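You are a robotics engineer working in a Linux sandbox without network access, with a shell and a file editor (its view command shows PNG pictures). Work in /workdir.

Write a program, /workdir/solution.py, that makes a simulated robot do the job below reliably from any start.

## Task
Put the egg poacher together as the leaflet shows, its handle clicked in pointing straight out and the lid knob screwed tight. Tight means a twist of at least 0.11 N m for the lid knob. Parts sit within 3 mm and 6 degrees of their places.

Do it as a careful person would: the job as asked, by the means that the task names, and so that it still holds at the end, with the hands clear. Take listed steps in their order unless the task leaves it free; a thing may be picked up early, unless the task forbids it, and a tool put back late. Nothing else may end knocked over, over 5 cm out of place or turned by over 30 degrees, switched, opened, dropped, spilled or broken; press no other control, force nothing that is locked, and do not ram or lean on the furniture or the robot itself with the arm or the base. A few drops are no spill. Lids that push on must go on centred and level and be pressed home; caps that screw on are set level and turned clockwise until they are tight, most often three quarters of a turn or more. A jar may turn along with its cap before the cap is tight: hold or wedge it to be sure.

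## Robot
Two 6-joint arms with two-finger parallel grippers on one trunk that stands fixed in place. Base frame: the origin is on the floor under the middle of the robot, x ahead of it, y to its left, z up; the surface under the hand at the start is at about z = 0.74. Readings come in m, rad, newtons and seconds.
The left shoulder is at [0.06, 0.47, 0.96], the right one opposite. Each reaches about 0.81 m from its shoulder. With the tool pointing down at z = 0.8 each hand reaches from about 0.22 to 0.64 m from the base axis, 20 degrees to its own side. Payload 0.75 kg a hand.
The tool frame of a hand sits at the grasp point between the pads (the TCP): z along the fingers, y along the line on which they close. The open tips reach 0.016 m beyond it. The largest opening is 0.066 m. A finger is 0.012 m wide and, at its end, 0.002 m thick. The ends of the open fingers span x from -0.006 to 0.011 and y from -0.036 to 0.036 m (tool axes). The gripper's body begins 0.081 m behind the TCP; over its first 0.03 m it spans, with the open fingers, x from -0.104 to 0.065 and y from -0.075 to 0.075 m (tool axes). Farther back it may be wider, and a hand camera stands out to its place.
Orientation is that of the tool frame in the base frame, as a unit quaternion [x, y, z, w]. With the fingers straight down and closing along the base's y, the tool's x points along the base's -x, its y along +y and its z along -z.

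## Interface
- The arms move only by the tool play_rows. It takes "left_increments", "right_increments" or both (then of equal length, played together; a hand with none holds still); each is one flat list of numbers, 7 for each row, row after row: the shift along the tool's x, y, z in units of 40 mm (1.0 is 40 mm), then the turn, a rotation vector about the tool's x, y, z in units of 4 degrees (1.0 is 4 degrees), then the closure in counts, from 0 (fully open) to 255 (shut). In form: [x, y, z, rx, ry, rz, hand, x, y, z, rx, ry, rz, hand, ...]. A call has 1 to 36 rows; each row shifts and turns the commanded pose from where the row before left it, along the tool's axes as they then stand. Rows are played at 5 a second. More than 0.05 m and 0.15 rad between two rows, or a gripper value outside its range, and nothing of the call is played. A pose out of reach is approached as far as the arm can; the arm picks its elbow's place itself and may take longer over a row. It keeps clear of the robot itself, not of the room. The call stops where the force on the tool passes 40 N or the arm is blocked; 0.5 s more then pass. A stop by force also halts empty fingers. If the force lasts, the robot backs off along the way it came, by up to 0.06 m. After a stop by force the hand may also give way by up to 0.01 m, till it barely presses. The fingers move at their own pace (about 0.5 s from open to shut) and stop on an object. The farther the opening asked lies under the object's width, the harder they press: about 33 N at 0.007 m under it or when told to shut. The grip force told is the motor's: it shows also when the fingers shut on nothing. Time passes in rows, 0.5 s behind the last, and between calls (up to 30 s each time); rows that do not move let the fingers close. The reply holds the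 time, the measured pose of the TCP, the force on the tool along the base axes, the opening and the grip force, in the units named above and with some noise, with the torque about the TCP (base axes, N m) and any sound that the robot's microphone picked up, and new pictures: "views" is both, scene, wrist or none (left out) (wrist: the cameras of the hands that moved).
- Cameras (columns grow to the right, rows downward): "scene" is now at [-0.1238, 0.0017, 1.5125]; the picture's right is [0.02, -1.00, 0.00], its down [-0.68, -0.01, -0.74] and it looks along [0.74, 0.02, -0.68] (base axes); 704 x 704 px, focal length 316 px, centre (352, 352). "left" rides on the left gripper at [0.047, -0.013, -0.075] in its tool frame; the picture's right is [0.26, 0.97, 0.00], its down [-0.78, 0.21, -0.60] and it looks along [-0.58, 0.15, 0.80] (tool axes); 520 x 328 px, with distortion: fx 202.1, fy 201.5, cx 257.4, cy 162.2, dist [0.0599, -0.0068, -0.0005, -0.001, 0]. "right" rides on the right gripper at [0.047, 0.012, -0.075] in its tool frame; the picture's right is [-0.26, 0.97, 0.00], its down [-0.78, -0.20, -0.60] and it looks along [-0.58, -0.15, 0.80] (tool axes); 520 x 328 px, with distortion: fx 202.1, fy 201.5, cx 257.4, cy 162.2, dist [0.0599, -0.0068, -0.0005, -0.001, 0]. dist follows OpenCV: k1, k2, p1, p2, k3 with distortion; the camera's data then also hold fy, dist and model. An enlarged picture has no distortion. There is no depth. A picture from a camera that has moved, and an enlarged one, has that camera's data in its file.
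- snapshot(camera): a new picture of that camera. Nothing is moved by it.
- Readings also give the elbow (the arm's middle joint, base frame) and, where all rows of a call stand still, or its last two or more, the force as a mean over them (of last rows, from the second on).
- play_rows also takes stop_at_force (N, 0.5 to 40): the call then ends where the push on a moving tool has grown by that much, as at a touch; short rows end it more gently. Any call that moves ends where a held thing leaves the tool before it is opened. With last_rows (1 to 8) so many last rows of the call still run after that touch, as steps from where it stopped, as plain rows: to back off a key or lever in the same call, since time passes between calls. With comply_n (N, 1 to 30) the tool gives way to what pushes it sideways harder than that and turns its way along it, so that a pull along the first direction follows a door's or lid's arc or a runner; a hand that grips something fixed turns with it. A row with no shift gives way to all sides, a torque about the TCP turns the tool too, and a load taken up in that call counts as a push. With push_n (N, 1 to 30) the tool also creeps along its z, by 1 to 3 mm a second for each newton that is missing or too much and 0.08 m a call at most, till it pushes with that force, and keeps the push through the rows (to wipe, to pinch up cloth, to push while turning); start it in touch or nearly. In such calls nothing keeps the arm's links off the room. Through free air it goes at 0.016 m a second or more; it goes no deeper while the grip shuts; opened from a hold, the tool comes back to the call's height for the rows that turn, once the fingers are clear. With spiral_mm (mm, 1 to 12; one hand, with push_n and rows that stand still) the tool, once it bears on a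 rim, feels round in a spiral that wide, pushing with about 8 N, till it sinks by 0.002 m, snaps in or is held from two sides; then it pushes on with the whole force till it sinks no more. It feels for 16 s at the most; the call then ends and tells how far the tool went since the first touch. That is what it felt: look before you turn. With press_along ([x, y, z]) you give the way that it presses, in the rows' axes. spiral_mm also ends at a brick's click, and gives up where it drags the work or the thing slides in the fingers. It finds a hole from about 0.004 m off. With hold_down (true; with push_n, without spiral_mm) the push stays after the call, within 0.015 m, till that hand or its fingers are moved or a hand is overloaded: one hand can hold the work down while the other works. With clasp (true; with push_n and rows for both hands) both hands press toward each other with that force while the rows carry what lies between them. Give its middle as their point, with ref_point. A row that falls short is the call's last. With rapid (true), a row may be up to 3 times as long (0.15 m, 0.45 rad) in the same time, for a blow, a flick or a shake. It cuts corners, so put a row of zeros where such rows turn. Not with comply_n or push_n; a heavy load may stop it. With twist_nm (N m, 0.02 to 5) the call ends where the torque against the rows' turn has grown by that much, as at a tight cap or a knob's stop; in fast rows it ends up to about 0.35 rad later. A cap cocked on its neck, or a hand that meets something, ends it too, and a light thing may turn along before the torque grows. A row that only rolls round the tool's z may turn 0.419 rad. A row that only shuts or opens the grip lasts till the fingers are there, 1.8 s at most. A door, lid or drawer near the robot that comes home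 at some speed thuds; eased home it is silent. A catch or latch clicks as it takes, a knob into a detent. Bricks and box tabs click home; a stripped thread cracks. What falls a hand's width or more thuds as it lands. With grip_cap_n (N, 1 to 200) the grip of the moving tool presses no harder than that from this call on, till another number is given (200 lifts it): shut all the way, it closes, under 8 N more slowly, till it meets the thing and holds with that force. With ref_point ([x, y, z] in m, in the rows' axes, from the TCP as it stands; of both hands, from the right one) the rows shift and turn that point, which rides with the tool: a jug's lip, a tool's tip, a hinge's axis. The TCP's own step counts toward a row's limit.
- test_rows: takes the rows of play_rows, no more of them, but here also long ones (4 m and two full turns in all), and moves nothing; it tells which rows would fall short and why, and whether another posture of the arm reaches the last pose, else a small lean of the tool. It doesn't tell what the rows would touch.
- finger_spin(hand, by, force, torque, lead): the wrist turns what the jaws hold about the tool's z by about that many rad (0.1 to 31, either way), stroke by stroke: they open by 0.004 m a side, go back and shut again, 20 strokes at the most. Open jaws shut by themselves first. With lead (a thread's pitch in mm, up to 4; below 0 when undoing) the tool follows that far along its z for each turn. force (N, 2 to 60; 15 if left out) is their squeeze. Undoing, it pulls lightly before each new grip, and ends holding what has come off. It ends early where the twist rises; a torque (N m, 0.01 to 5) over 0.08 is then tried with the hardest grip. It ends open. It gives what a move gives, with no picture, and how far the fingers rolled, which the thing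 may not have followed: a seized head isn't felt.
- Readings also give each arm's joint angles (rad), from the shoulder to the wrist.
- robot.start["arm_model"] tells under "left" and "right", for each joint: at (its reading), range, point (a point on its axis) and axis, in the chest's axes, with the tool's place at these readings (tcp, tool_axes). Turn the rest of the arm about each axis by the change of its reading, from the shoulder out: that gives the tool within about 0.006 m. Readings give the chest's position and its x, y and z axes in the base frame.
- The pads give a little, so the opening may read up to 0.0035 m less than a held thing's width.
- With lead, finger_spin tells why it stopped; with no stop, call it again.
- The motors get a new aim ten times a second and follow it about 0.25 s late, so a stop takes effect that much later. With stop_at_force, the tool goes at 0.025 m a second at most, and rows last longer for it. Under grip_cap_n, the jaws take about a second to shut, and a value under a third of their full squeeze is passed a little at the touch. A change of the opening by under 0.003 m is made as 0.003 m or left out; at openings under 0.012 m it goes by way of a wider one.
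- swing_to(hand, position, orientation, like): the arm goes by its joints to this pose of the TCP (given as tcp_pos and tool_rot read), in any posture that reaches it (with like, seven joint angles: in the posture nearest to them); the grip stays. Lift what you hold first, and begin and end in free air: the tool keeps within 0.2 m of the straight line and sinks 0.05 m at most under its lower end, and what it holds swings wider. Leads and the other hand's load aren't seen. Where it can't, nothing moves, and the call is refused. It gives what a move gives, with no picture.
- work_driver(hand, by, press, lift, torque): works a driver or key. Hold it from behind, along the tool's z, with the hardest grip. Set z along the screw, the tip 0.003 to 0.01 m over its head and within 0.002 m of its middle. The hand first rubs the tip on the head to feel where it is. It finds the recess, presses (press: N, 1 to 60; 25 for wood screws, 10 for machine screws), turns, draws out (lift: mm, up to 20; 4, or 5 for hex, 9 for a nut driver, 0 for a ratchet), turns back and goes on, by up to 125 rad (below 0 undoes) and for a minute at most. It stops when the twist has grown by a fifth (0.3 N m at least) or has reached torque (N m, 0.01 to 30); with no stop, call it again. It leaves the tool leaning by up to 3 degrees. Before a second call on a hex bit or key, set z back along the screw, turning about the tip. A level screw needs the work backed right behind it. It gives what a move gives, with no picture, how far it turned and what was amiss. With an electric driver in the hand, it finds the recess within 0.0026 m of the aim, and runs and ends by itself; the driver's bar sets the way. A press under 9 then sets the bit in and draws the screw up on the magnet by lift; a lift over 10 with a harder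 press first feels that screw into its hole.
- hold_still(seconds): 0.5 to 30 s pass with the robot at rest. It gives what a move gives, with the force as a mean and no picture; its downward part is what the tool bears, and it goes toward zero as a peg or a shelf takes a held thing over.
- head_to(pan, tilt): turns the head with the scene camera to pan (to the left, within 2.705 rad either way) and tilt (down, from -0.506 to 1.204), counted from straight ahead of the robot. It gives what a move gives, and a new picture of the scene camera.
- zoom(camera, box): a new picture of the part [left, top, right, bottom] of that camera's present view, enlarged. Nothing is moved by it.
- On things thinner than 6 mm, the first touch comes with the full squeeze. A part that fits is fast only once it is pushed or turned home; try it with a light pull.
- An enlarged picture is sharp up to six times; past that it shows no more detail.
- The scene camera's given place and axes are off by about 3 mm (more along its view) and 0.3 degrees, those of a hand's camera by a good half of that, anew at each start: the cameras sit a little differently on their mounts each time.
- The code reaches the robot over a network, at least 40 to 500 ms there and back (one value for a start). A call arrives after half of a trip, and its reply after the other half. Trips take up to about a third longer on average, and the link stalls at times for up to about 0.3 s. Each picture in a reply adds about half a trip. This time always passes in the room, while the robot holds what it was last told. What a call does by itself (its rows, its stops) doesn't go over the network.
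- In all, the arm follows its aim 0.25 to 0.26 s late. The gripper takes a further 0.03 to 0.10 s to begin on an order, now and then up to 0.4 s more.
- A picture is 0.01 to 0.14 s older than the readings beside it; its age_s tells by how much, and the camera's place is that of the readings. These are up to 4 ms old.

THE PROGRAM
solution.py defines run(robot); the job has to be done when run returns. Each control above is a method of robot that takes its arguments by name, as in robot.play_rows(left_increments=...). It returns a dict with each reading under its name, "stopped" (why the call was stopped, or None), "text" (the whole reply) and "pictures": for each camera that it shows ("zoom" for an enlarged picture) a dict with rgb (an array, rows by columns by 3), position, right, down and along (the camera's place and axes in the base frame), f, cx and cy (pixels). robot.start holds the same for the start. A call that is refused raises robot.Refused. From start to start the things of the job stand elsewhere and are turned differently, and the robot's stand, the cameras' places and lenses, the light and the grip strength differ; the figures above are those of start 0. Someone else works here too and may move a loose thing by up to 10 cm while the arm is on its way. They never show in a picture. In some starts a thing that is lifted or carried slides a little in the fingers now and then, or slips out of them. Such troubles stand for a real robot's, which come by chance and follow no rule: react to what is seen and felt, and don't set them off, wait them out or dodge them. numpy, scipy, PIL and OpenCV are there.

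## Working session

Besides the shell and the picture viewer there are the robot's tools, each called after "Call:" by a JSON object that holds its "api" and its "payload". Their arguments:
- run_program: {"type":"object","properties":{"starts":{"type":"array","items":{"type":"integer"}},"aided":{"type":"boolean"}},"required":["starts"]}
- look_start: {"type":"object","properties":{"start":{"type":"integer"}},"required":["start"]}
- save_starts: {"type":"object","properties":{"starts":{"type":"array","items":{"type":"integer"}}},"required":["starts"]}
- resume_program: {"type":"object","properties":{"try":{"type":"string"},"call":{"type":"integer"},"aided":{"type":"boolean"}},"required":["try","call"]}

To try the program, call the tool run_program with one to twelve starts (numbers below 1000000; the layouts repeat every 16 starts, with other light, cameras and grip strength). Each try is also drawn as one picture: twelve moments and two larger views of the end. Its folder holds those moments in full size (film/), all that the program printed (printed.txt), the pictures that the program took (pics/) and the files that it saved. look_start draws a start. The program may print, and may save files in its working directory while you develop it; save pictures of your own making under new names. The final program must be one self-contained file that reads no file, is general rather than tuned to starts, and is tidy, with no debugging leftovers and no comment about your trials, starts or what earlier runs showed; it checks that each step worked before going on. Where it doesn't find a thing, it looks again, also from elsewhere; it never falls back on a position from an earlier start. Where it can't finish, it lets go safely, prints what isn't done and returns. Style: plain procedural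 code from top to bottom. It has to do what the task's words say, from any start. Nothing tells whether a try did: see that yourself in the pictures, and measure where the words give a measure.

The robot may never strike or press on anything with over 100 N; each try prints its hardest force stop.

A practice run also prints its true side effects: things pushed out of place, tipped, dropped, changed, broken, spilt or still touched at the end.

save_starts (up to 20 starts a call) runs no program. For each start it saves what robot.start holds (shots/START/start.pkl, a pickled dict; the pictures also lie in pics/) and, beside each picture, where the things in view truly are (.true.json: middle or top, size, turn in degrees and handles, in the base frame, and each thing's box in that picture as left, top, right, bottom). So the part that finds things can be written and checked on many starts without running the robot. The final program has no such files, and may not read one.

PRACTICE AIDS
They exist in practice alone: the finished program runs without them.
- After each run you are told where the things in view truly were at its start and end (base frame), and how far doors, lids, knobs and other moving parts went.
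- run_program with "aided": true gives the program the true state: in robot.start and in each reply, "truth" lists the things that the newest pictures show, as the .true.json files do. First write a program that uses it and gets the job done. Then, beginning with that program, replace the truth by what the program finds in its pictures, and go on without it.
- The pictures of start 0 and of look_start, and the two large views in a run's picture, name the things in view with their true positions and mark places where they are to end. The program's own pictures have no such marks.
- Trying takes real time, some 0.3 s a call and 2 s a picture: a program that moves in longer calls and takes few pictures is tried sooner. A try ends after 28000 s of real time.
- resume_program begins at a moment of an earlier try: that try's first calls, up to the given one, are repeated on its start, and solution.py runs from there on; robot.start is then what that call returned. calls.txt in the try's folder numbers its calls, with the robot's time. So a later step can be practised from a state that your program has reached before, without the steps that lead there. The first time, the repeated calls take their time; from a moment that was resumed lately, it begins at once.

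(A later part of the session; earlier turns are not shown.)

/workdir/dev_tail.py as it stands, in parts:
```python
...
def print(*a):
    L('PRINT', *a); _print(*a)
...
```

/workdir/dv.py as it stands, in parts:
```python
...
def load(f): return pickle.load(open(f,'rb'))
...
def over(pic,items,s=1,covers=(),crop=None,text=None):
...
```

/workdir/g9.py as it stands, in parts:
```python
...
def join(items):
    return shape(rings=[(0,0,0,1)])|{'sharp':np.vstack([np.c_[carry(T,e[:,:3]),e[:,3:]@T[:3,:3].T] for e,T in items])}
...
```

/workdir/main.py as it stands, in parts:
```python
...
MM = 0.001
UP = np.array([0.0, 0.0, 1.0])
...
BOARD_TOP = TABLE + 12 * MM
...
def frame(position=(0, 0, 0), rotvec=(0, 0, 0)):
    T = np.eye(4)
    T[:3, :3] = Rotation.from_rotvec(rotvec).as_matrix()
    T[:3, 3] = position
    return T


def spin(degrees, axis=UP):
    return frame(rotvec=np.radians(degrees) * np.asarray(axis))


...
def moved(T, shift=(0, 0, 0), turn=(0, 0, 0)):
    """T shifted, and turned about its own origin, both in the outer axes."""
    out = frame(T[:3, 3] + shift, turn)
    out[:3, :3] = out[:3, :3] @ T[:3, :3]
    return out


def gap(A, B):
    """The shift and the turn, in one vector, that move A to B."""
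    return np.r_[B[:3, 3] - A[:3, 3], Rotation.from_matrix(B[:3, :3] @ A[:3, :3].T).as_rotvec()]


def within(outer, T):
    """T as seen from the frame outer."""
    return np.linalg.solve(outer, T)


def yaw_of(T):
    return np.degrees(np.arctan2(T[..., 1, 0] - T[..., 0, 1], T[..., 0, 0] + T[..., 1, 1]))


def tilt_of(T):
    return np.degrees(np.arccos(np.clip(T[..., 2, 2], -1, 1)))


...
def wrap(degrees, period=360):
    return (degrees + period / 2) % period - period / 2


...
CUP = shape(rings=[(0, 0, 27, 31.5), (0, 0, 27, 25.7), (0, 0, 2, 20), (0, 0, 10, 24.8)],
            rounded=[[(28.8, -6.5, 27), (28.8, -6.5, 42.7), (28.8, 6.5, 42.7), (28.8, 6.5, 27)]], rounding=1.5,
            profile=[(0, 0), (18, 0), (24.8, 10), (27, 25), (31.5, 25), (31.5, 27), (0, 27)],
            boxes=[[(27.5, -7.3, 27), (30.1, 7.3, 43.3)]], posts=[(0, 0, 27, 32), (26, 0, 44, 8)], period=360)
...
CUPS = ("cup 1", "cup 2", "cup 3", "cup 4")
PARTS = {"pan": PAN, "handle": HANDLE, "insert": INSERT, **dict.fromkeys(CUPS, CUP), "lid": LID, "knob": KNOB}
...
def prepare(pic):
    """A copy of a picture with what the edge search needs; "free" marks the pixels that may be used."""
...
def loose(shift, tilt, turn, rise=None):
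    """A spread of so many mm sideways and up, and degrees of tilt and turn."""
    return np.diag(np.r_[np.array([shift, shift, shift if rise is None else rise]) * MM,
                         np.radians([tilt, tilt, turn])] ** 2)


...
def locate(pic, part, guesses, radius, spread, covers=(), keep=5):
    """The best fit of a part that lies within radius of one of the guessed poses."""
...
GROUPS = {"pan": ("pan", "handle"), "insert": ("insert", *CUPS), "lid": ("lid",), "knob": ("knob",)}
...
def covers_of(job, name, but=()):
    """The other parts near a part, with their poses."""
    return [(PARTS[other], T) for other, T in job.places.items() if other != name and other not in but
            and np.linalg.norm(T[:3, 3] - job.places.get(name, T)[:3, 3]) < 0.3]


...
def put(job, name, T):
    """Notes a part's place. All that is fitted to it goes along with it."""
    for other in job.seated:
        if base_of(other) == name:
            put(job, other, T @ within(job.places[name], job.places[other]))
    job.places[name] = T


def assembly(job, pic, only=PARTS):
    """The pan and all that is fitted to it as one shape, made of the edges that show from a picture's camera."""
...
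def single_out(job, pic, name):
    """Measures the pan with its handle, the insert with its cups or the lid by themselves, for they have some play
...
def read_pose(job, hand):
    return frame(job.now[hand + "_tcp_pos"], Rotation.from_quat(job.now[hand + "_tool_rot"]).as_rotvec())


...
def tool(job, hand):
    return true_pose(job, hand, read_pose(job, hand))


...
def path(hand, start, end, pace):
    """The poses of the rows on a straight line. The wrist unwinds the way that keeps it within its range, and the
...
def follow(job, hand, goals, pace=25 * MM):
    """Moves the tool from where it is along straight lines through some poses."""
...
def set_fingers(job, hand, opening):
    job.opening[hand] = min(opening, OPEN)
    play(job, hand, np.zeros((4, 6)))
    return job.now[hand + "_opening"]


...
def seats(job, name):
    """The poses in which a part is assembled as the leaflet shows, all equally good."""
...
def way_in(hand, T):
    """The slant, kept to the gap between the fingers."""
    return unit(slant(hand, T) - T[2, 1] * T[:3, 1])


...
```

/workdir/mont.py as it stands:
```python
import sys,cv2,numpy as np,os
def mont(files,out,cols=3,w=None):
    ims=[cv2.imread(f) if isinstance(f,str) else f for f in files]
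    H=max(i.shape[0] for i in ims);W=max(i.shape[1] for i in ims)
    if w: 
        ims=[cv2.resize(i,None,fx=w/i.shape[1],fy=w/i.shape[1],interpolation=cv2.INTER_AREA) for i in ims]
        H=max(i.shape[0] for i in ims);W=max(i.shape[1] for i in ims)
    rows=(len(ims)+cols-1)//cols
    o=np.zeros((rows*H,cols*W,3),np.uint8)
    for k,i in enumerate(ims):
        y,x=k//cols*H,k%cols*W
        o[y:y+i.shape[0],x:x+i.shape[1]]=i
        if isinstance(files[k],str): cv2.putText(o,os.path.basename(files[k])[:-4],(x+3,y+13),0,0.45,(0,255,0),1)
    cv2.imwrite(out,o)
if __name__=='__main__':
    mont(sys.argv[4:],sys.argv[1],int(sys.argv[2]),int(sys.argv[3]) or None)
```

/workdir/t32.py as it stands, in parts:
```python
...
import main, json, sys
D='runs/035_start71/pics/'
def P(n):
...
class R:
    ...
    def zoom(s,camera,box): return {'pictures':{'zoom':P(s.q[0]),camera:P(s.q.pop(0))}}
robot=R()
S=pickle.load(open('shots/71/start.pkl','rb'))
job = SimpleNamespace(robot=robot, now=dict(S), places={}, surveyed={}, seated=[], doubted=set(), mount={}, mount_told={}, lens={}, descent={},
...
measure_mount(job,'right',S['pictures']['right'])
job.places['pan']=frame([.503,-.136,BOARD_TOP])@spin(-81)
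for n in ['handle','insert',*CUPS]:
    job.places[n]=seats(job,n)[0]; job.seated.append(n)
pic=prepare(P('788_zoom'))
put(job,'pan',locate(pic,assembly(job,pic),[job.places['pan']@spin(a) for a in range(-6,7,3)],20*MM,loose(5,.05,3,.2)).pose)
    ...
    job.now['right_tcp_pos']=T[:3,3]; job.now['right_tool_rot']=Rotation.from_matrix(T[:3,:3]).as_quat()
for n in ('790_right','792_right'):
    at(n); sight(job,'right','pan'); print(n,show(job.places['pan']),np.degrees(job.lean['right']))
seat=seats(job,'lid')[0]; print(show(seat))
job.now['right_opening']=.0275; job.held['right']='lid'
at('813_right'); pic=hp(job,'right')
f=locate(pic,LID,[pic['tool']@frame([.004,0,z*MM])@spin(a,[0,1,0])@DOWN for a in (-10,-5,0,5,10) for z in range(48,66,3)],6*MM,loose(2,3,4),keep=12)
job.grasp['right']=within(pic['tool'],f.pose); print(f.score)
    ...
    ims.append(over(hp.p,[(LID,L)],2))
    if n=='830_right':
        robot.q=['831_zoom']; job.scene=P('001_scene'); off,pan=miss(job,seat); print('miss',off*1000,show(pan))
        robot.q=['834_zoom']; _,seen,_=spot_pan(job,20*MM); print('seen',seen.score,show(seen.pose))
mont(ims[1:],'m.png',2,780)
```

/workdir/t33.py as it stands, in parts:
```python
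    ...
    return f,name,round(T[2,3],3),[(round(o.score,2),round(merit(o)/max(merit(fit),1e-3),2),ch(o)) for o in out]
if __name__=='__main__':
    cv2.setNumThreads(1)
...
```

View /workdir/m.png

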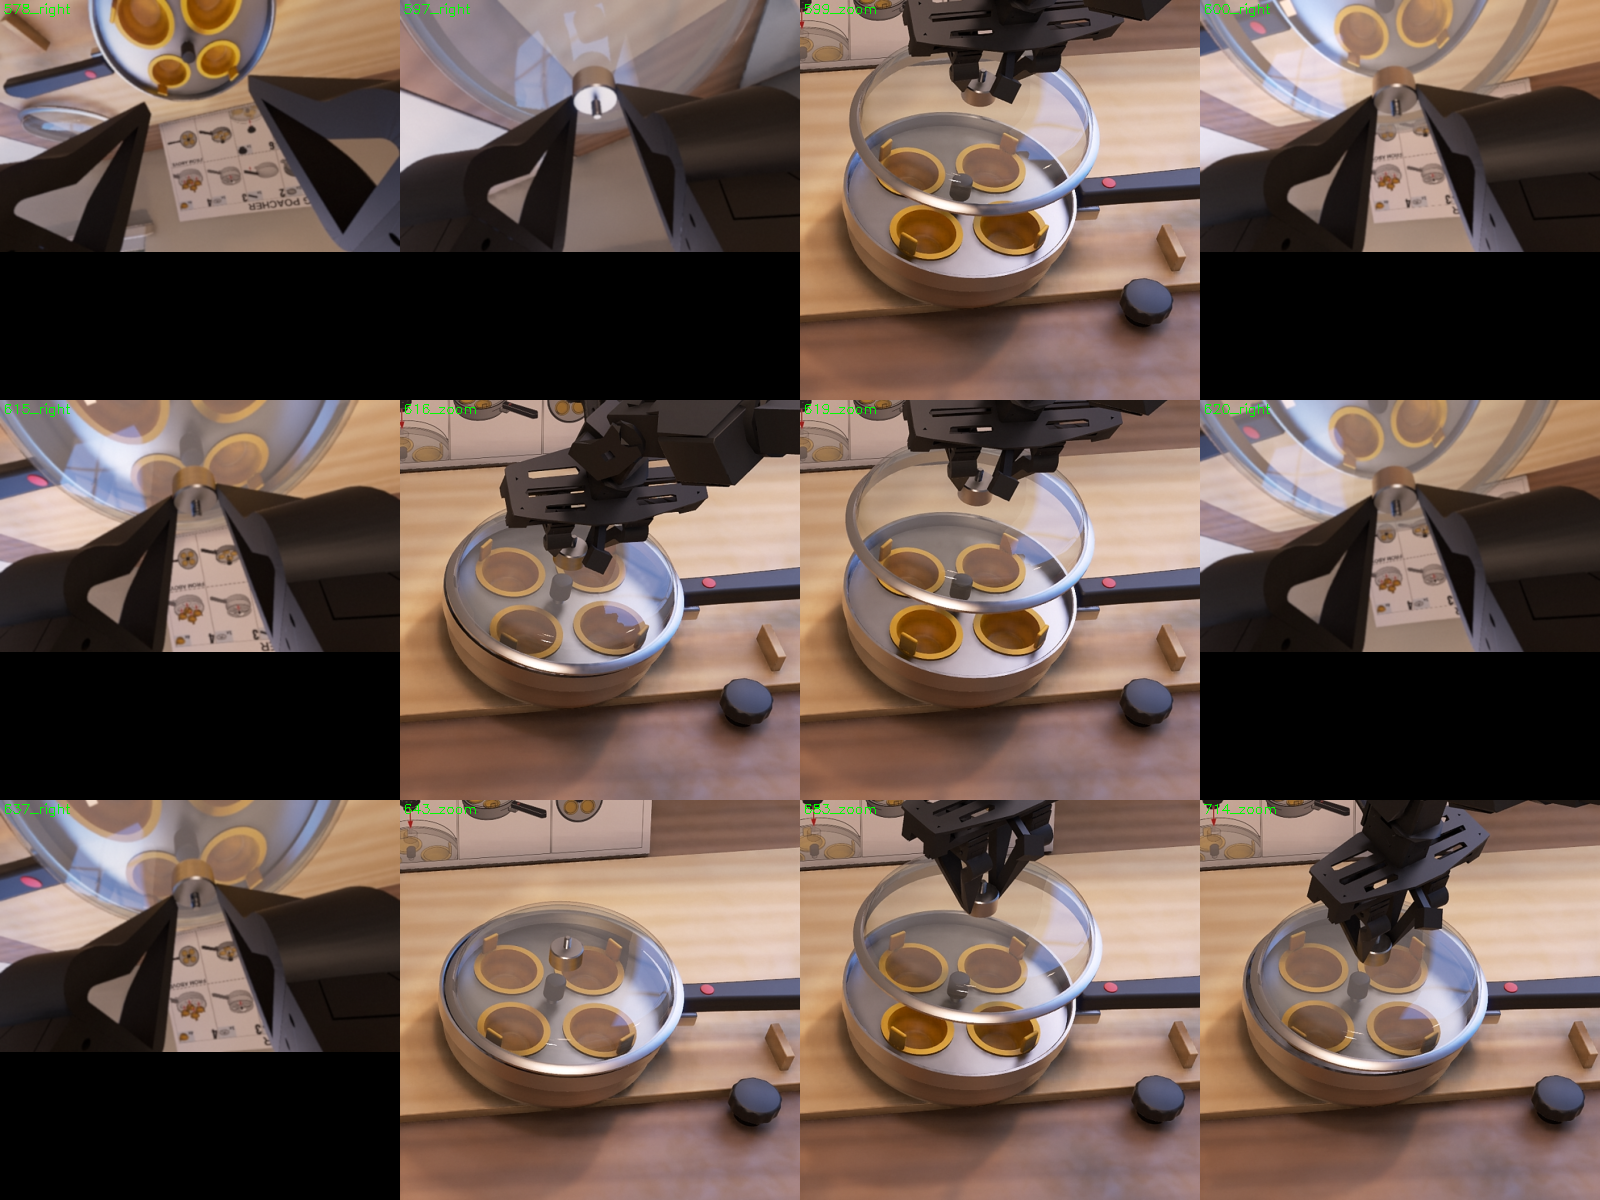

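Call:
{"api": "save_starts", "payload": {"starts": [85]}}

```text
shots/85: start.pkl, pics/000_scene.true.json, pics/000_right.true.json, pics/000_left.true.json
```

```bash
cd /workdir && cat > t35.py <<'E'
import sys,json,glob,os,numpy as np
for d in sorted(glob.glob('runs/03[1259]_start*')):
    P=sorted(glob.glob(d+'/pics/*.json'),key=lambda f:int(os.path.basename(f).split('_')[0]))[3:]
    s=''
    for f in P:
        j=json.load(open(f)); p=j['position']
        s+=(' ' if j['f']<1200 else 's') if p[2]>1.4 else 'h'
    print(d[5:].replace('_start',' '),' '.join(s.split()[-6:]))
E
python3 t35.py; sed -n 556,590p runs/039_start85/calls.txt | tr '\n' ';'
```

```text
031 44 shhhhhsh shhhh sshhhhhsh shhhhhshshh shhhhhsh s
031 45 shhhhhsh shhhh sshhhhhsh shhhhhshhsshh shhhhhshhh s
031 46 shhhhhshshhssh shhhh sshhhhhsh shhhhhshh shhhhhshhh s
031 47 shhhhhsh shhhh sshhhhhsh shhhhhshh shhhhhhshhh s
031 48 shhhhhsh shhhh sshhhhhsh shhhhhshh shhhhhshh s
031 49 sshhhhhsh shhhh sshhhhhsh shhhhhshh shhhhhhshhh s
031 50 sshhhhhsh shhhhh sshhhhhsh shhhhhshh shhhhhhsh s
031 51 sshhhhhsh shhhh sshhhhhsh shhhhhshh shhhhhhshhh s
031 52 shhhhhsh shhhh sshhhhhshhssh shhhhhshh shhhhhhhsh s
031 53 shhhh sshhhhhsh shhhhh sshhhhhshh shhhhhsh s
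031 54 sshhhhhshhssh shhhh sshhhhhsh shhhhhshh shhhhhhhshhhhssh s
031 55 shhhhhsh shhhh sshhhhhsh shhhhhshh shhhhhshhhhssh s
032 56 shhhh sshhhh sshhhhhsh shhhhhshh shhhhhshhh s
032 57 shhhh sshhhhhshsh shhhhhshh shhhhhshhh shh s
032 58 shhhhhsh shhhh sshhhhhsh shhhhhshh shhhhhshshhh s
032 59 shhhhhshhssh shhhh sshhhhhsh shhhhhshh shhhhhshh s
032 60 shhhhhsh shhhh sshhhhhshhssh shhhhhshh shhhhhsh s
032 61 shhhhhsh shhhh sshhhhhsh shhhhhshh shhhhhhshhh s
032 62 sshhhhhsh shhhh sshhhhhsh shhhhhshh shhhhhhshhh s
032 63 shhhhhsh shhhh sshhhhhsh shhhhhshh shhhhhhhshhhhssh s
032 64 shhhhhsh shhhh sshhhhhshsh shhhhhshh shhhhhshhh s
032 65 sshhhhhsh shhhh sshhhhhsh shhhhhshhsshh shhhhhshhh s
032 66 sshhhhhshhssh shhhhhh sshhhhhsh shhhhhshh shhhhhshhh s
032 67 shh sshhhh sshhhhhsh shhhhhshhsshh shhhhhshhh s
035 68 shhhhhshsh shhhh sshhhhhsh shhhhhshh shhhhhshhh s
035 69 shhhhhsh shhhh sshhhhhsh shhhhhshhsshh shhhhhsh s
035 70 sshhhhh sshhhhhsh shhhhhshh shhhhhshhh shh s
035 71 sssshhhh ss ssssh ss ss ss
035 72 shhhhhshshshhssh shhhh sshhhhhsh shhhhhshh shhhhhshhh s
035 73 sshhhh sshhhhhsh shhhhh sshhhhhshh shhhhhshhh s
035 74 shhhh sshhhhhshhssh shhhhhshh shhhhhh sshhhhhshhh s
035 75 shhhhhsh shhhhh sshhhhhsh shhhhhshh shhhhhshhh s
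035 76 shhhh sshhhhhsh shhhhhshh shhhhhhhh sshhhhhshhh s
035 77 sshhhhhsh shhhh sshhhhhsh shhhhhshh shhhhhhshhh s
035 78 shhhhhshsh shhhh sshhhhhsh shhhhhshhsshh shhhhhhhshh s
035 79 shhhhhsh shhhh sshhhhhsh shhhhhshh shhhhhshhhhssh s
039 80 shhhhhsh shhhh sshhhhhsh shhhhhshh shhhhhhshhh s
039 81 sshhhhhsh shhhh sshhhhhsh shhhhhshh shhhhhshhh s
039 82 sshhhhhsh shhhhhhh sshhhhhshsh shhhhhshh shhhhhhshsh s
039 83 sshhhhhsh shhhh sshhhhhsh shhhhhshh shhhhhshhh s
039 84 shhhhhsh shhhh sshhhhhsh shhhhhshh shhhhhshhh s
039 85 sshhhhhsh shhhhhsh shhhhhsh shhhhhshh shhhhhhshhhhssh s
039 86 sshhhhhsh shhhh sshhhhhsh shhhhhshh shhhhhshhh s
039 87 shhhhhsh shhhh sshhhhhshsh shhhhhshshh shhhhhhshhh s
039 88 shhhhhshhssh shhhh sshhhhhsh shhhhhshh shhhhhhshhhhsshshh s
039 89 shhhhhsh shhhh sshhhhhsh shhhhhshh shhhhhsh s
039 90 shhhh sshhhhhhsh shhhhhshh shhhhhsh sshhhhhhsh s
039 91 shhhhhsh shhhh sshhhhhshsh shhhhhshh shhhhhhshhh s
556 874.6 s play_rows;557 875.8 s play_rows;558 877.1 s play_rows;559 878.3 s play_rows;560 879.6 s play_rows;561 880.8 s play_rows;562 881.1 s snapshot;563 881.5 s zoom;564 884.2 s play_rows;565 885.8 s play_rows;566 886.1 s zoom;567 886.8 s snapshot;568 888.3 s play_rows;569 889.7 s play_rows;570 891.2 s play_rows;571 892.6 s play_rows;572 894.0 s play_rows;573 895.2 s play_rows;574 896.4 s play_rows;575 897.7 s play_rows;576 898.9 s play_rows;577 900.1 s play_rows;578 901.2 s play_rows;579 902.4 s play_rows;580 903.6 s play_rows;581 904.8 s play_rows;582 906.0 s play_rows;583 906.3 s snapshot;584 907.9 s play_rows;585 910.5 s play_rows;586 913.1 s play_rows;587 916.9 s play_rows;588 917.2 s zoom;589 918.0 s zoom;590 923.6 s play_rows;
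```

```bash
cd /workdir && sed -e "s/035_start71/039_start85/; s#shots/71#shots/85#; s/\[.503,-.136,BOARD_TOP\])@spin(-81)/[.526,-.271,BOARD_TOP])@spin(-90)/; s/788_zoom/574_zoom/; s/'790_right','792_right'/'576_right','578_right'/; s/at('813_right')/at('600_right')/; s/for a in (-10,-5,0,5,10)/for a in range(-30,31,5)/; s/for n in ('810_right'.*/for n in ('597_right','600_right','615_right','620_right','637_right'):/; s/n=='830_right'/n=='615_right'/; s/831_zoom/616_zoom/; s/834_zoom/619_zoom/" t32.py > t36.py && sed -i "s/^seat=seats(job,'lid')/pan=job.places['pan']; put(job,'pan',moved(pan,.4*(BOARD_TOP-pan[2,3])*UP))\nseat=seats(job,'lid')/" t36.py && python3 t36.py
cat > y2.py <<'E'
import sys; sys.path.insert(0,'/workdir')
from main import *
def run(robot):
    job = SimpleNamespace(robot=robot, now=robot.start, snapped=False, opening={'right':0.0}, lean={'right':np.zeros(2)})
    def show(tag):
        r=job.now; T=read_pose(job,'right')
        print(tag, r['right_tcp_pos'], np.round(np.degrees(T[:2,2]),1), r['right_ft_force'], r['right_opening'], r['stopped'])
        r=robot.zoom(camera='scene', box=[300,200,550,450])
        print('   ',' '.join(f"{t['name'].split()[-1]}{t['centre']}y{t['yaw']:.0f}t{t['tilt']}" for t in r['truth'] if t['name'].split()[-1] in ('pan','lid','insert')),[t['yaw'] for t in r['truth'] if 'cup' in t['name']])
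    show('start'); T=tool(job,'right')
    follow(job,'right',[moved(T,5*MM*UP)]); show('ease')
    set_fingers(job,'right',job.now['right_opening']+16*MM); show('open')
    out=moved(T,40*MM*way_in('right',T))
    follow(job,'right',[out,moved(out,30*MM*UP)],10*MM); show('out')
E
cp y2.py solution.py
```

```text
0.5201041712633844 0.5735728748789595 p [ 526.5 -271.7  752.1] yaw -90.2 tilt 0.0 axis [0. 0.]
576_right p [ 516.4 -274.6  748.5] yaw -90.6 tilt 0.0 axis [0. 0.] [ 0.038 -0.963]
578_right p [ 516.3 -274.7  748.5] yaw -90.4 tilt 0.0 axis [0. 0.] [-0.088 -0.989]
p [ 516.3 -274.7  800.9] yaw -90.4 tilt 0.0 axis [0. 0.]
0.37597923645345727
   merit 3.19 0.42
   merit 2.09 0.31
   merit 8.76 0.79
   merit 3.19 0.42
597_right p [ 686.2 -606.2  864.2] yaw -18.8 tilt 21.7 axis [-21.1   2.2] | grasp p [25.4  0.1 59.8] yaw -0.5 tilt 23.3 axis [22.6  0. ] | off [ 169.6 -325.6   -1.4] 5.2 0.8
600_right p [ 522.9 -270.8  938.8] yaw 0.2 tilt 24.2 axis [-23.4   1.6] | grasp p [25.4  0.3 59.5] yaw -0.3 tilt 23.3 axis [22.7  0.1] | off [ 7.8  2.2 73.2] 1.8 0.7
615_right p [ 516.9 -273.9  872.5] yaw 0.6 tilt 23.3 axis [-22.7   0.1] | grasp p [26.1  0.1 59.4] yaw -0.5 tilt 24.3 axis [23.6  0. ] | off [0.1 0.5 6.7] 1.0 0.68
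miss [-4.18   0.248  0.   ] p [ 525.3 -272.2  752.1] yaw -89.7 tilt 0.0 axis [0. 0.]
seen 0.6210441650980437 p [ 526.  -270.8  752.1] yaw -89.9 tilt 0.0 axis [0. 0.]
620_right p [ 525.4 -269.2  937.8] yaw -1.0 tilt 23.7 axis [-23.    0.3] | grasp p [26.5  0.1 59. ] yaw -0.6 tilt 24.7 axis [24.  -0.1] | off [ 8.5  5.9 72.2] 1.1 0.75
   merit 7.64 0.7
   merit 1.74 0.27
637_right p [ 520.5 -271.9  872.3] yaw -0.9 tilt 24.6 axis [-23.9  -0.1] | grasp p [29.6 -0.6 63.9] yaw -0.8 tilt 25.0 axis [24.2 -0.3] | off [3.9 2.7 1. ] 0.4 0.71
```

Call:
{"api": "resume_program", "payload": {"try": "039_start85", "call": 582, "aided": true}}

```text
start 85: the program ran to its end; ended at 914 s after 7 calls; force stops 0; side effects: none; picture: runs/041_start85/film.png
truly, at the start (base frame, m): poacher insert middle [0.639, 0.143, 0.766], turned 92.0 degrees; poaching cup middle [0.383, -0.138, 0.762], turned -28.0 degrees; poaching cup middle [0.388, 0.191, 0.762], turned -85.0 degrees; poaching cup middle [0.411, 0.034, 0.762], turned 149.0 degrees; poaching cup middle [0.411, -0.26, 0.762], turned -6.0 degrees; glass poacher lid middle [0.687, -0.604, 0.784], turned 112.0 degrees; lid knob middle [0.419, -0.418, 0.754], turned -102.0 degrees; pan handle middle [0.475, -0.488, 0.775], turned -90.0 degrees; beech pastry board middle [0.6, -0.22, 0.756], turned -90.0 degrees; poacher pan middle [0.64, -0.188, 0.781], turned -90.0 degrees
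truly, at the end (base frame, m): poacher insert middle [0.519, -0.27, 0.808], turned 89.0 degrees; poaching cup middle [0.555, -0.309, 0.795], turned -46.0 degrees; poaching cup middle [0.557, -0.235, 0.795], turned 43.0 degrees; poaching cup middle [0.483, -0.233, 0.795], turned 133.0 degrees; poaching cup middle [0.481, -0.307, 0.795], turned -136.0 degrees; glass poacher lid middle [0.521, -0.269, 0.836], turned 125.0 degrees; lid knob middle [0.419, -0.418, 0.754], turned -102.0 degrees; pan handle middle [0.517, -0.454, 0.791], turned -89.0 degrees; poacher pan middle [0.52, -0.283, 0.781], turned -92.0 degrees; beech pastry board middle [0.6, -0.22, 0.756], turned -90.0 degrees; leaflet middle [0.87, -0.22, 0.873], turned -90.0 degrees
start [0.5203, -0.2723, 0.8728] [23.4  0.6] [-4.4, -0.3, 8.5] 0.0271 None
    insert[0.519, -0.27, 0.808]y89t0 lid[0.521, -0.269, 0.836]y125t0 pan[0.52, -0.283, 0.781]y-92t0 [-46.0, 43.0, 133.0, -136.0]
ease [0.5203, -0.2723, 0.8729] [23.4  0.6] [-0.5, 0.9, 3.4] 0.0271 None
    insert[0.519, -0.27, 0.808]y89t0 lid[0.521, -0.269, 0.836]y125t0 pan[0.52, -0.283, 0.781]y-92t0 [-46.0, 43.0, 133.0, -136.0]
open [0.5202, -0.2723, 0.873] [23.4  0.6] [-0.3, -1.0, -0.4] 0.043 None
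    insert[0.519, -0.27, 0.808]y89t0 lid[0.521, -0.269, 0.836]y125t0 pan[0.52, -0.283, 0.781]y-92t0 [-46.0, 43.0, 133.0, -136.0]
out [0.5211, -0.2729, 0.9274] [21.8 -0.3] [-0.5, 0.0, -4.5] 0.043 None
    insert[0.519, -0.27, 0.808]y89t0 lid[0.521, -0.269, 0.836]y125t0 pan[0.52, -0.283, 0.781]y-92t0 [-46.0, 43.0, 133.0, -136.0]
```

```bash
cd /workdir && cat > y3.py <<'E'
def run(robot):
    r=robot.start
    print(r['time'], r['right_tcp_pos'], r['right_tool_rot'], r['right_ft_force'], r['right_opening'], r['stopped'], [l for l in r['text'].split('\n') if l.strip() and not l.startswith(('left_','right_','chest','head','time'))])
    r=robot.zoom(camera='scene', box=[300,200,550,450])
E
cp y3.py solution.py
```

```text
(no output)
```

Call:
{"api": "resume_program", "payload": {"try": "039_start85", "call": 586}}

```text
start 85: the program ran to its end; ended at 914 s after 1 calls; force stops 0; side effects: none; picture: runs/042_start85/film.png
truly, at the start (base frame, m): poacher insert middle [0.639, 0.143, 0.766], turned 92.0 degrees; poaching cup middle [0.383, -0.138, 0.762], turned -28.0 degrees; poaching cup middle [0.388, 0.191, 0.762], turned -85.0 degrees; poaching cup middle [0.411, 0.034, 0.762], turned 149.0 degrees; poaching cup middle [0.411, -0.26, 0.762], turned -6.0 degrees; glass poacher lid middle [0.687, -0.604, 0.784], turned 112.0 degrees; lid knob middle [0.419, -0.418, 0.754], turned -102.0 degrees; pan handle middle [0.475, -0.488, 0.775], turned -90.0 degrees; beech pastry board middle [0.6, -0.22, 0.756], turned -90.0 degrees; poacher pan middle [0.64, -0.188, 0.781], turned -90.0 degrees
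truly, at the end (base frame, m): poacher insert middle [0.52, -0.257, 0.808], turned 82.0 degrees; poaching cup middle [0.552, -0.298, 0.795], turned -60.0 degrees; poaching cup middle [0.56, -0.226, 0.795], turned 28.0 degrees; poaching cup middle [0.488, -0.216, 0.795], turned 130.0 degrees; poaching cup middle [0.479, -0.289, 0.795], turned -150.0 degrees; glass poacher lid middle [0.519, -0.262, 0.84], turned 129.0 degrees; lid knob middle [0.419, -0.418, 0.754], turned -102.0 degrees; pan handle middle [0.507, -0.442, 0.791], turned -93.0 degrees; poacher pan middle [0.52, -0.271, 0.781], turned -95.0 degrees; beech pastry board middle [0.6, -0.22, 0.756], turned -90.0 degrees; leaflet middle [0.87, -0.22, 0.873], turned -90.0 degrees
913.1 [0.5236, -0.2773, 0.9261] [0.017, 0.981, 0.001, 0.192] [-0.1, 0.8, -4.6] 0.043 None ["right joints allow a turn about the tool's z of: [2.443, -3.665]"]
```

Call:
{"api": "resume_program", "payload": {"try": "039_start85", "call": 585}}

```text
start 85: the program ran to its end; ended at 911 s after 1 calls; force stops 0; side effects: none; picture: runs/043_start85/film.png
truly, at the start (base frame, m): poacher insert middle [0.639, 0.143, 0.766], turned 92.0 degrees; poaching cup middle [0.383, -0.138, 0.762], turned -28.0 degrees; poaching cup middle [0.388, 0.191, 0.762], turned -85.0 degrees; poaching cup middle [0.411, 0.034, 0.762], turned 149.0 degrees; poaching cup middle [0.411, -0.26, 0.762], turned -6.0 degrees; glass poacher lid middle [0.687, -0.604, 0.784], turned 112.0 degrees; lid knob middle [0.419, -0.418, 0.754], turned -102.0 degrees; pan handle middle [0.475, -0.488, 0.775], turned -90.0 degrees; beech pastry board middle [0.6, -0.22, 0.756], turned -90.0 degrees; poacher pan middle [0.64, -0.188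, 0.781], turned -90.0 degrees
truly, at the end (base frame, m): poacher insert middle [0.52, -0.257, 0.808], turned 82.0 degrees; poaching cup middle [0.552, -0.298, 0.795], turned -60.0 degrees; poaching cup middle [0.56, -0.226, 0.795], turned 28.0 degrees; poaching cup middle [0.488, -0.216, 0.795], turned 130.0 degrees; poaching cup middle [0.479, -0.289, 0.795], turned -150.0 degrees; glass poacher lid middle [0.519, -0.262, 0.84], turned 129.0 degrees; lid knob middle [0.419, -0.418, 0.754], turned -102.0 degrees; pan handle middle [0.507, -0.442, 0.791], turned -93.0 degrees; poacher pan middle [0.52, -0.271, 0.781], turned -95.0 degrees; beech pastry board middle [0.6, -0.22, 0.756], turned -90.0 degrees; leaflet middle [0.87, -0.22, 0.873], turned -90.0 degrees
910.5 [0.5187, -0.2676, 0.8741] [0.003, 0.978, 0.008, 0.21] [0.0, -0.1, -0.2] 0.043 None ["right joints allow a turn about the tool's z of: [2.269, -3.665]"]
```

Call:
{"api": "resume_program", "payload": {"try": "039_start85", "call": 584}}

```text
start 85: the program ran to its end; ended at 908 s after 1 calls; force stops 0; side effects: poacher lid is still touched; picture: runs/044_start85/film.png
truly, at the start (base frame, m): poacher insert middle [0.639, 0.143, 0.766], turned 92.0 degrees; poaching cup middle [0.383, -0.138, 0.762], turned -28.0 degrees; poaching cup middle [0.388, 0.191, 0.762], turned -85.0 degrees; poaching cup middle [0.411, 0.034, 0.762], turned 149.0 degrees; poaching cup middle [0.411, -0.26, 0.762], turned -6.0 degrees; glass poacher lid middle [0.687, -0.604, 0.784], turned 112.0 degrees; lid knob middle [0.419, -0.418, 0.754], turned -102.0 degrees; pan handle middle [0.475, -0.488, 0.775], turned -90.0 degrees; beech pastry board middle [0.6, -0.22, 0.756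], turned -90.0 degrees; poacher pan middle [0.64, -0.188, 0.781], turned -90.0 degrees
truly, at the end (base frame, m): poacher insert middle [0.52, -0.257, 0.808], turned 82.0 degrees; poaching cup middle [0.552, -0.298, 0.795], turned -60.0 degrees; poaching cup middle [0.56, -0.226, 0.795], turned 28.0 degrees; poaching cup middle [0.488, -0.216, 0.795], turned 130.0 degrees; poaching cup middle [0.479, -0.29, 0.795], turned -150.0 degrees; glass poacher lid middle [0.519, -0.265, 0.842], turned 128.0 degrees; lid knob middle [0.419, -0.418, 0.754], turned -102.0 degrees; pan handle middle [0.507, -0.442, 0.791], turned -93.0 degrees; poacher pan middle [0.52, -0.271, 0.781], turned -95.0 degrees; beech pastry board middle [0.6, -0.22, 0.756], turned -90.0 degrees; leaflet middle [0.87, -0.22, 0.873], turned -90.0 degrees
907.9 [0.5195, -0.2687, 0.8745] [0.007, 0.978, 0.009, 0.211] [5.4, 6.0, 1.6] 0.0271 None ["right joints allow a turn about the tool's z of: [2.269, -3.665]"]
```

```bash
cd /workdir && cp final_v3.py solution.py; cat > t37.py <<'E'
from dv import *
import main, json, sys, glob, os
from multiprocessing import Pool
def P(f):
    j=json.load(open(f)); j['rgb']=cv2.imread(f[:-5]+'.png')[:,:,::-1].copy(); return j
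def surveys(d):
    F=sorted(glob.glob(d+'/pics/*.json'),key=lambda f:int(os.path.basename(f).split('_')[0]))[3:]
    return [F[k+1] for k,f in enumerate(F[:-1]) if (lambda j:j['position'][2]>1.4 and j['f']<1200)(json.load(open(f)))]
def one(a):
    run,line=a; v=line.split(); s=v[0]; a=np.array(v[1:],float).reshape(-1,3); ins,cups,lid,h=a[0],a[1:5],a[5],a[6]
    c=(ins[:2]+lid[:2])/2; d=np.degrees(np.arctan2(*(h[:2]-c)[::-1])); skew=wrap(h[2]-d)*184/117; py=h[2]-skew
    w90=lambda x:(x+45)%90-45
    job = SimpleNamespace(places={}, surveyed={}, seated=[], doubted=set(),tries=dict.fromkeys(PARTS,0))
    job.places['pan']=frame([*c*MM,BOARD_TOP])@spin(py)
    for n in ['handle','insert',*CUPS,'lid']:
        job.places[n]=seats(job,n)[0]; job.seated.append(n)
    pic=prepare(P(surveys(f'runs/{run}_start{s}')[-2])); pan=job.places['pan']
    put(job,'pan',locate(pic,assembly(job,pic),[pan@spin(a) for a in range(-12,13,3)],30*MM,loose(5,.05,3,.2)).pose)
    single_out(job,pic,'pan'); job.seated.remove('lid'); L=job.places.pop('lid')
    sc=single_out(job,pic,'insert'); rel=w90(yaw_of(within(job.places['pan'],job.places['insert'])))
    out=[]
    for n in CUPS:
        T=job.places[n]; fit=locate(pic,CUP,[T@spin(a) for a in (0,-12,-8,-4,4,8,12)],8*MM,loose(3,3,4,.3),covers_of(job,n),9)
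        e=gap(T,fit.pose); k=np.argmin(abs(wrap(cups[:,2]-py-yaw_of(within(job.places['pan'],T)))))
        out.append((fit.score,np.degrees(e[5]),w90(cups[k,2]-ins[2]-45),np.hypot(*e[:2])*1000,tilt_of(fit.pose)))
    return s,sc,rel,w90(ins[2]-py),np.array(out)
if __name__=='__main__':
    cv2.setNumThreads(1)
    A=[(r,l) for r in ('031','032','035','039') for l in open(f'e{r}.txt') if l.strip() and not l.startswith('71')]
    with Pool(2) as p: R=p.map(one,A)
    pickle.dump(R,open('glass.pkl','wb'))
    for s,sc,rel,tr,o in R: print(s,f'ins {sc:.2f} {rel:5.1f}/{tr:5.1f} cups sc',o[:,0].round(2),'err',(o[:,1]-o[:,2]).round(0),f'mm {o[:,3].max():.1f} tilt {o[:,4].max():.1f}')
E
time python3 t37.py
```

```text
44 ins 0.69   0.8/  0.4 cups sc [0.75 0.9  0.87 0.87] err [ 0. -1. -1. -0.] mm 1.0 tilt 0.7
45 ins 0.73  -0.4/  0.4 cups sc [0.74 0.92 0.91 0.86] err [0. 1. 0. 1.] mm 0.3 tilt 0.2
46 ins 0.71  -1.7/ -0.6 cups sc [0.71 0.92 0.91 0.9 ] err [ 0.  1. -0.  0.] mm 0.8 tilt 0.3
47 ins 0.79  -0.9/ -1.3 cups sc [0.77 0.92 0.91 0.89] err [ 0. -1. -1. -0.] mm 0.2 tilt 0.2
48 ins 0.74  -0.7/  0.4 cups sc [0.69 0.93 0.89 0.9 ] err [ 1. -1.  0. -0.] mm 0.8 tilt 0.1
49 ins 0.66  -1.9/ -1.4 cups sc [0.72 0.87 0.88 0.86] err [-0. -1. -1. -0.] mm 0.7 tilt 0.8
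50 ins 0.62  -0.2/ -0.7 cups sc [0.7  0.89 0.84 0.85] err [-0. -0. -1. -0.] mm 0.8 tilt 0.8
51 ins 0.64  -0.1/  0.1 cups sc [0.75 0.92 0.89 0.87] err [-0. -1. -1. -2.] mm 0.8 tilt 0.8
52 ins 0.79  -0.8/ -1.1 cups sc [0.75 0.95 0.86 0.92] err [ 0. -0. -1. -1.] mm 0.4 tilt 0.3
53 ins 0.56  -0.7/  0.0 cups sc [0.7  0.89 0.88 0.89] err [ 1.  1. -0. -0.] mm 2.2 tilt 0.9
54 ins 0.66  -1.1/ -0.3 cups sc [0.73 0.9  0.91 0.88] err [ 1. -0.  0.  1.] mm 1.3 tilt 0.5
55 ins 0.67  -0.8/  0.0 cups sc [0.74 0.9  0.91 0.87] err [ 1.  1. -0. -0.] mm 0.9 tilt 0.5
56 ins 0.62  -0.8/ -0.1 cups sc [0.76 0.92 0.88 0.87] err [ 0.  1. -0.  1.] mm 1.1 tilt 0.6
57 ins 0.71   2.1/  2.0 cups sc [0.59 0.93 0.9  0.9 ] err [-0. -1. -0. -1.] mm 0.6 tilt 0.4
58 ins 0.39   0.0/  1.0 cups sc [0.71 0.84 0.85 0.77] err [10. 10. 10. 10.] mm 11.5 tilt 1.3
59 ins 0.63  -0.1/ -1.0 cups sc [0.77 0.88 0.85 0.88] err [-1. -2. -1. -2.] mm 1.1 tilt 1.0
60 ins 0.74   2.3/  2.9 cups sc [0.73 0.93 0.88 0.87] err [ 0. -1. -1. -1.] mm 0.3 tilt 0.4
61 ins 0.53  -1.3/ -0.6 cups sc [0.75 0.88 0.89 0.88] err [-0.  0. -0.  8.] mm 2.1 tilt 0.9
62 ins 0.62  -0.4/ -0.5 cups sc [0.77 0.92 0.89 0.89] err [ 0. -0. -0. -1.] mm 1.6 tilt 0.5
63 ins 0.71  -1.8/ -0.6 cups sc [0.75 0.89 0.89 0.87] err [1. 1. 0. 0.] mm 0.7 tilt 0.6
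64 ins 0.54  -2.5/ -1.2 cups sc [0.77 0.87 0.86 0.86] err [ 0. -1. -1. -0.] mm 1.6 tilt 0.9
65 ins 0.74   0.1/  0.6 cups sc [0.72 0.9  0.9  0.87] err [ 1. -0. -1. -0.] mm 0.5 tilt 0.6
66 ins 0.68  -1.0/ -0.2 cups sc [0.76 0.91 0.88 0.88] err [ 0.  0. -0. -1.] mm 1.0 tilt 0.7
67 ins 0.51  -0.1/ -0.2 cups sc [0.76 0.85 0.84 0.8 ] err [ 0.  1.  1. -2.] mm 2.4 tilt 1.6
68 ins 0.72   0.2/  1.5 cups sc [0.74 0.9  0.85 0.88] err [ 0. -0.  0. -1.] mm 0.6 tilt 0.6
69 ins 0.62  -2.0/ -1.6 cups sc [0.73 0.93 0.92 0.91] err [ 0. -0. -0. -1.] mm 1.2 tilt 0.4
70 ins 0.56  -0.6/  0.1 cups sc [0.62 0.87 0.83 0.86] err [-1. -2.  0. -2.] mm 1.0 tilt 1.1
72 ins 0.70  -0.6/  0.2 cups sc [0.73 0.93 0.89 0.87] err [-0. -0. -0. -1.] mm 0.4 tilt 0.7
73 ins 0.67  -0.5/  0.2 cups sc [0.77 0.84 0.85 0.87] err [-0.  1. -1.  1.] mm 0.8 tilt 0.7
74 ins 0.69  -1.0/ -0.5 cups sc [0.77 0.93 0.87 0.89] err [ 0.  0. -0. -0.] mm 1.2 tilt 0.4
75 ins 0.63  -1.5/ -0.5 cups sc [0.76 0.88 0.87 0.86] err [ 0.  0. -0.  0.] mm 0.7 tilt 0.6
76 ins 0.64  -0.5/  0.1 cups sc [0.76 0.91 0.9  0.87] err [ 0. -0.  0.  0.] mm 0.6 tilt 0.6
77 ins 0.72  -0.9/  0.1 cups sc [0.73 0.93 0.9  0.88] err [0. 0. 0. 1.] mm 0.7 tilt 0.5
78 ins 0.57  -0.4/  1.1 cups sc [0.69 0.84 0.83 0.82] err [-0.  0.  0.  1.] mm 1.0 tilt 1.1
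79 ins 0.73  -0.6/  0.0 cups sc [0.75 0.92 0.89 0.87] err [-0.  0. -0.  1.] mm 0.5 tilt 0.5
80 ins 0.63  -1.5/ -0.6 cups sc [0.74 0.92 0.87 0.87] err [-0. -0. -1. -1.] mm 1.1 tilt 0.5
81 ins 0.75  -0.7/  0.3 cups sc [0.77 0.91 0.9  0.88] err [ 1. -1. -0. -0.] mm 0.4 tilt 0.4
82 ins 0.66  -0.8/ -0.8 cups sc [0.78 0.9  0.91 0.89] err [ 0. -0. -2. -1.] mm 1.1 tilt 0.4
83 ins 0.72   0.9/  1.0 cups sc [0.74 0.93 0.9  0.88] err [ 0. -0. -1. -1.] mm 0.4 tilt 0.2
84 ins 0.75   1.7/  1.7 cups sc [0.77 0.94 0.89 0.9 ] err [ 0. -1. -1. -1.] mm 0.6 tilt 0.5
85 ins 0.55  -5.1/ -3.3 cups sc [0.69 0.82 0.81 0.84] err [ 1.  0. -1.  8.] mm 1.2 tilt 1.1
86 ins 0.72  -0.8/ -1.1 cups sc [0.75 0.88 0.92 0.9 ] err [-0.  0. -1.  0.] mm 0.4 tilt 0.4
87 ins 0.68  -0.9/ -1.1 cups sc [0.76 0.89 0.9  0.88] err [-0. -1. -1. -0.] mm 0.9 tilt 0.3
88 ins 0.64   0.4/  0.5 cups sc [0.76 0.9  0.9  0.86] err [ 0. -1. -1.  0.] mm 1.5 tilt 0.5
89 ins 0.66   0.4/ -0.2 cups sc [0.77 0.89 0.89 0.89] err [ 0. -1. -0. -2.] mm 1.0 tilt 0.6
90 ins 0.74  -0.6/ -0.6 cups sc [0.79 0.94 0.88 0.89] err [-0. -0. -1. -1.] mm 0.8 tilt 0.8
91 ins 0.73  -1.7/ -0.6 cups sc [0.73 0.93 0.91 0.89] err [ 0. -1. -1. -0.] mm 0.4 tilt 0.3
real	0m29.728s
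user	0m57.470s
sys	0m0.254s
```

```bash
cd /workdir && cat > t38.py <<'E'
from t37 import *
ims=[]
for run,s in (('032','58'),('032','61'),('039','85'),('032','64')):
    line=[l for l in open(f'e{run}.txt') if l.startswith(s)][0]
    v=line.split(); a=np.array(v[1:],float).reshape(-1,3); ins,cups,lid,h=a[0],a[1:5],a[5],a[6]
    c=(ins[:2]+lid[:2])/2; d=np.degrees(np.arctan2(*(h[:2]-c)[::-1])); skew=wrap(h[2]-d)*184/117; py=h[2]-skew
    job = SimpleNamespace(places={}, surveyed={}, seated=[], doubted=set(),tries=dict.fromkeys(PARTS,0))
    job.places['pan']=frame([*c*MM,BOARD_TOP])@spin(py)
    for n in ['handle','insert',*CUPS,'lid']:
        job.places[n]=seats(job,n)[0]; job.seated.append(n)
    pic=prepare(P(surveys(f'runs/{run}_start{s}')[-2])); pan=job.places['pan']
    put(job,'pan',locate(pic,assembly(job,pic),[pan@spin(a) for a in range(-12,13,3)],30*MM,loose(5,.05,3,.2)).pose)
    print(s,single_out(job,pic,'pan'),show(job.places['pan']),py); job.seated.remove('lid'); L=job.places.pop('lid')
    sc=single_out(job,pic,'insert'); it=[(assembly(job,pic,GROUPS['pan']),job.places['pan'])]
    for n in CUPS:
        T=job.places[n]; fs=[locate(pic,CUP,[T@spin(a)],8*MM,loose(3,3,4,.3),covers_of(job,n),9) for a in (0,-12,-8,-4,4,8,12)]
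        print('  ',[(round(float(np.degrees(gap(T,f.pose)[5])),1),round(float(f.score),3)) for f in fs]); it.append((CUP,max(fs,key=lambda f:f.score).pose))
    ims.append(over(pic,it,1,text=s))
mont(ims,'m.png',2,700)
E
python3 t38.py
```

```text
58 0.4295703601971028 p [ 480.1 -173.6  752. ] yaw -99.6 tilt 0.0 axis [0. 0.] -90.97672253677037
   [(0.1, 0.637), (-11.8, 0.626), (-7.9, 0.639), (-3.5, 0.645), (3.2, 0.667), (11.3, 0.674), (12.2, 0.706)]
   [(-0.3, 0.794), (-11.9, 0.799), (-8.8, 0.805), (-4.3, 0.795), (4.3, 0.813), (11.0, 0.808), (12.2, 0.836)]
   [(0.2, 0.783), (-11.7, 0.785), (-7.7, 0.788), (-3.9, 0.81), (4.0, 0.79), (10.0, 0.849), (10.2, 0.849)]
   [(0.2, 0.727), (-12.7, 0.725), (-8.0, 0.738), (-4.2, 0.73), (4.4, 0.761), (11.0, 0.767), (11.8, 0.763)]
61 0.6309821350653254 p [ 480.6 -160.9  752.1] yaw -89.5 tilt 0.0 axis [0. 0.] -90.40143337941997
   [(0.9, 0.747), (-13.4, 0.682), (-8.4, 0.674), (0.5, 0.738), (1.1, 0.736), (7.8, 0.666), (12.1, 0.652)]
   [(0.3, 0.885), (-12.4, 0.814), (-8.0, 0.826), (-0.3, 0.871), (2.6, 0.849), (8.0, 0.807), (12.2, 0.801)]
   [(-0.8, 0.882), (-11.4, 0.805), (-4.5, 0.811), (-1.2, 0.888), (-0.6, 0.877), (7.5, 0.815), (12.3, 0.81)]
   [(0.1, 0.874), (-11.9, 0.818), (-7.6, 0.846), (-0.5, 0.868), (4.8, 0.838), (7.8, 0.877), (12.0, 0.821)]
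85 0.6139133445432988 p [ 521.4 -261.5  752. ] yaw -92.9 tilt 0.0 axis [0. 0.] -94.73882498501935
   [(-0.8, 0.687), (-12.1, 0.619), (-7.1, 0.65), (-1.1, 0.69), (5.0, 0.647), (7.8, 0.639), (12.0, 0.645)]
   [(0.5, 0.821), (-11.5, 0.768), (-8.3, 0.752), (-1.1, 0.786), (3.5, 0.794), (8.0, 0.765), (12.2, 0.768)]
   [(1.1, 0.81), (-12.2, 0.732), (-7.0, 0.745), (0.5, 0.79), (1.7, 0.808), (7.8, 0.732), (12.1, 0.725)]
   [(0.4, 0.84), (-11.0, 0.807), (-7.1, 0.81), (-0.3, 0.831), (4.6, 0.809), (8.0, 0.841), (12.1, 0.795)]
64 0.6117067187800371 p [ 453.  -168.2  752. ] yaw -83.7 tilt 0.0 axis [0. 0.] -85.84277308488323
   [(1.0, 0.766), (-11.8, 0.655), (-8.3, 0.689), (0.7, 0.757), (1.2, 0.755), (8.2, 0.689), (12.3, 0.661)]
   [(0.3, 0.873), (-11.8, 0.811), (-8.0, 0.827), (-0.3, 0.864), (3.5, 0.858), (7.8, 0.819), (12.1, 0.808)]
   [(-0.8, 0.86), (-11.7, 0.786), (-7.8, 0.82), (-1.2, 0.86), (-0.6, 0.856), (7.5, 0.803), (12.1, 0.792)]
   [(0.7, 0.856), (-12.1, 0.801), (-7.7, 0.815), (-3.7, 0.8), (1.5, 0.842), (7.9, 0.805), (11.8, 0.808)]
```

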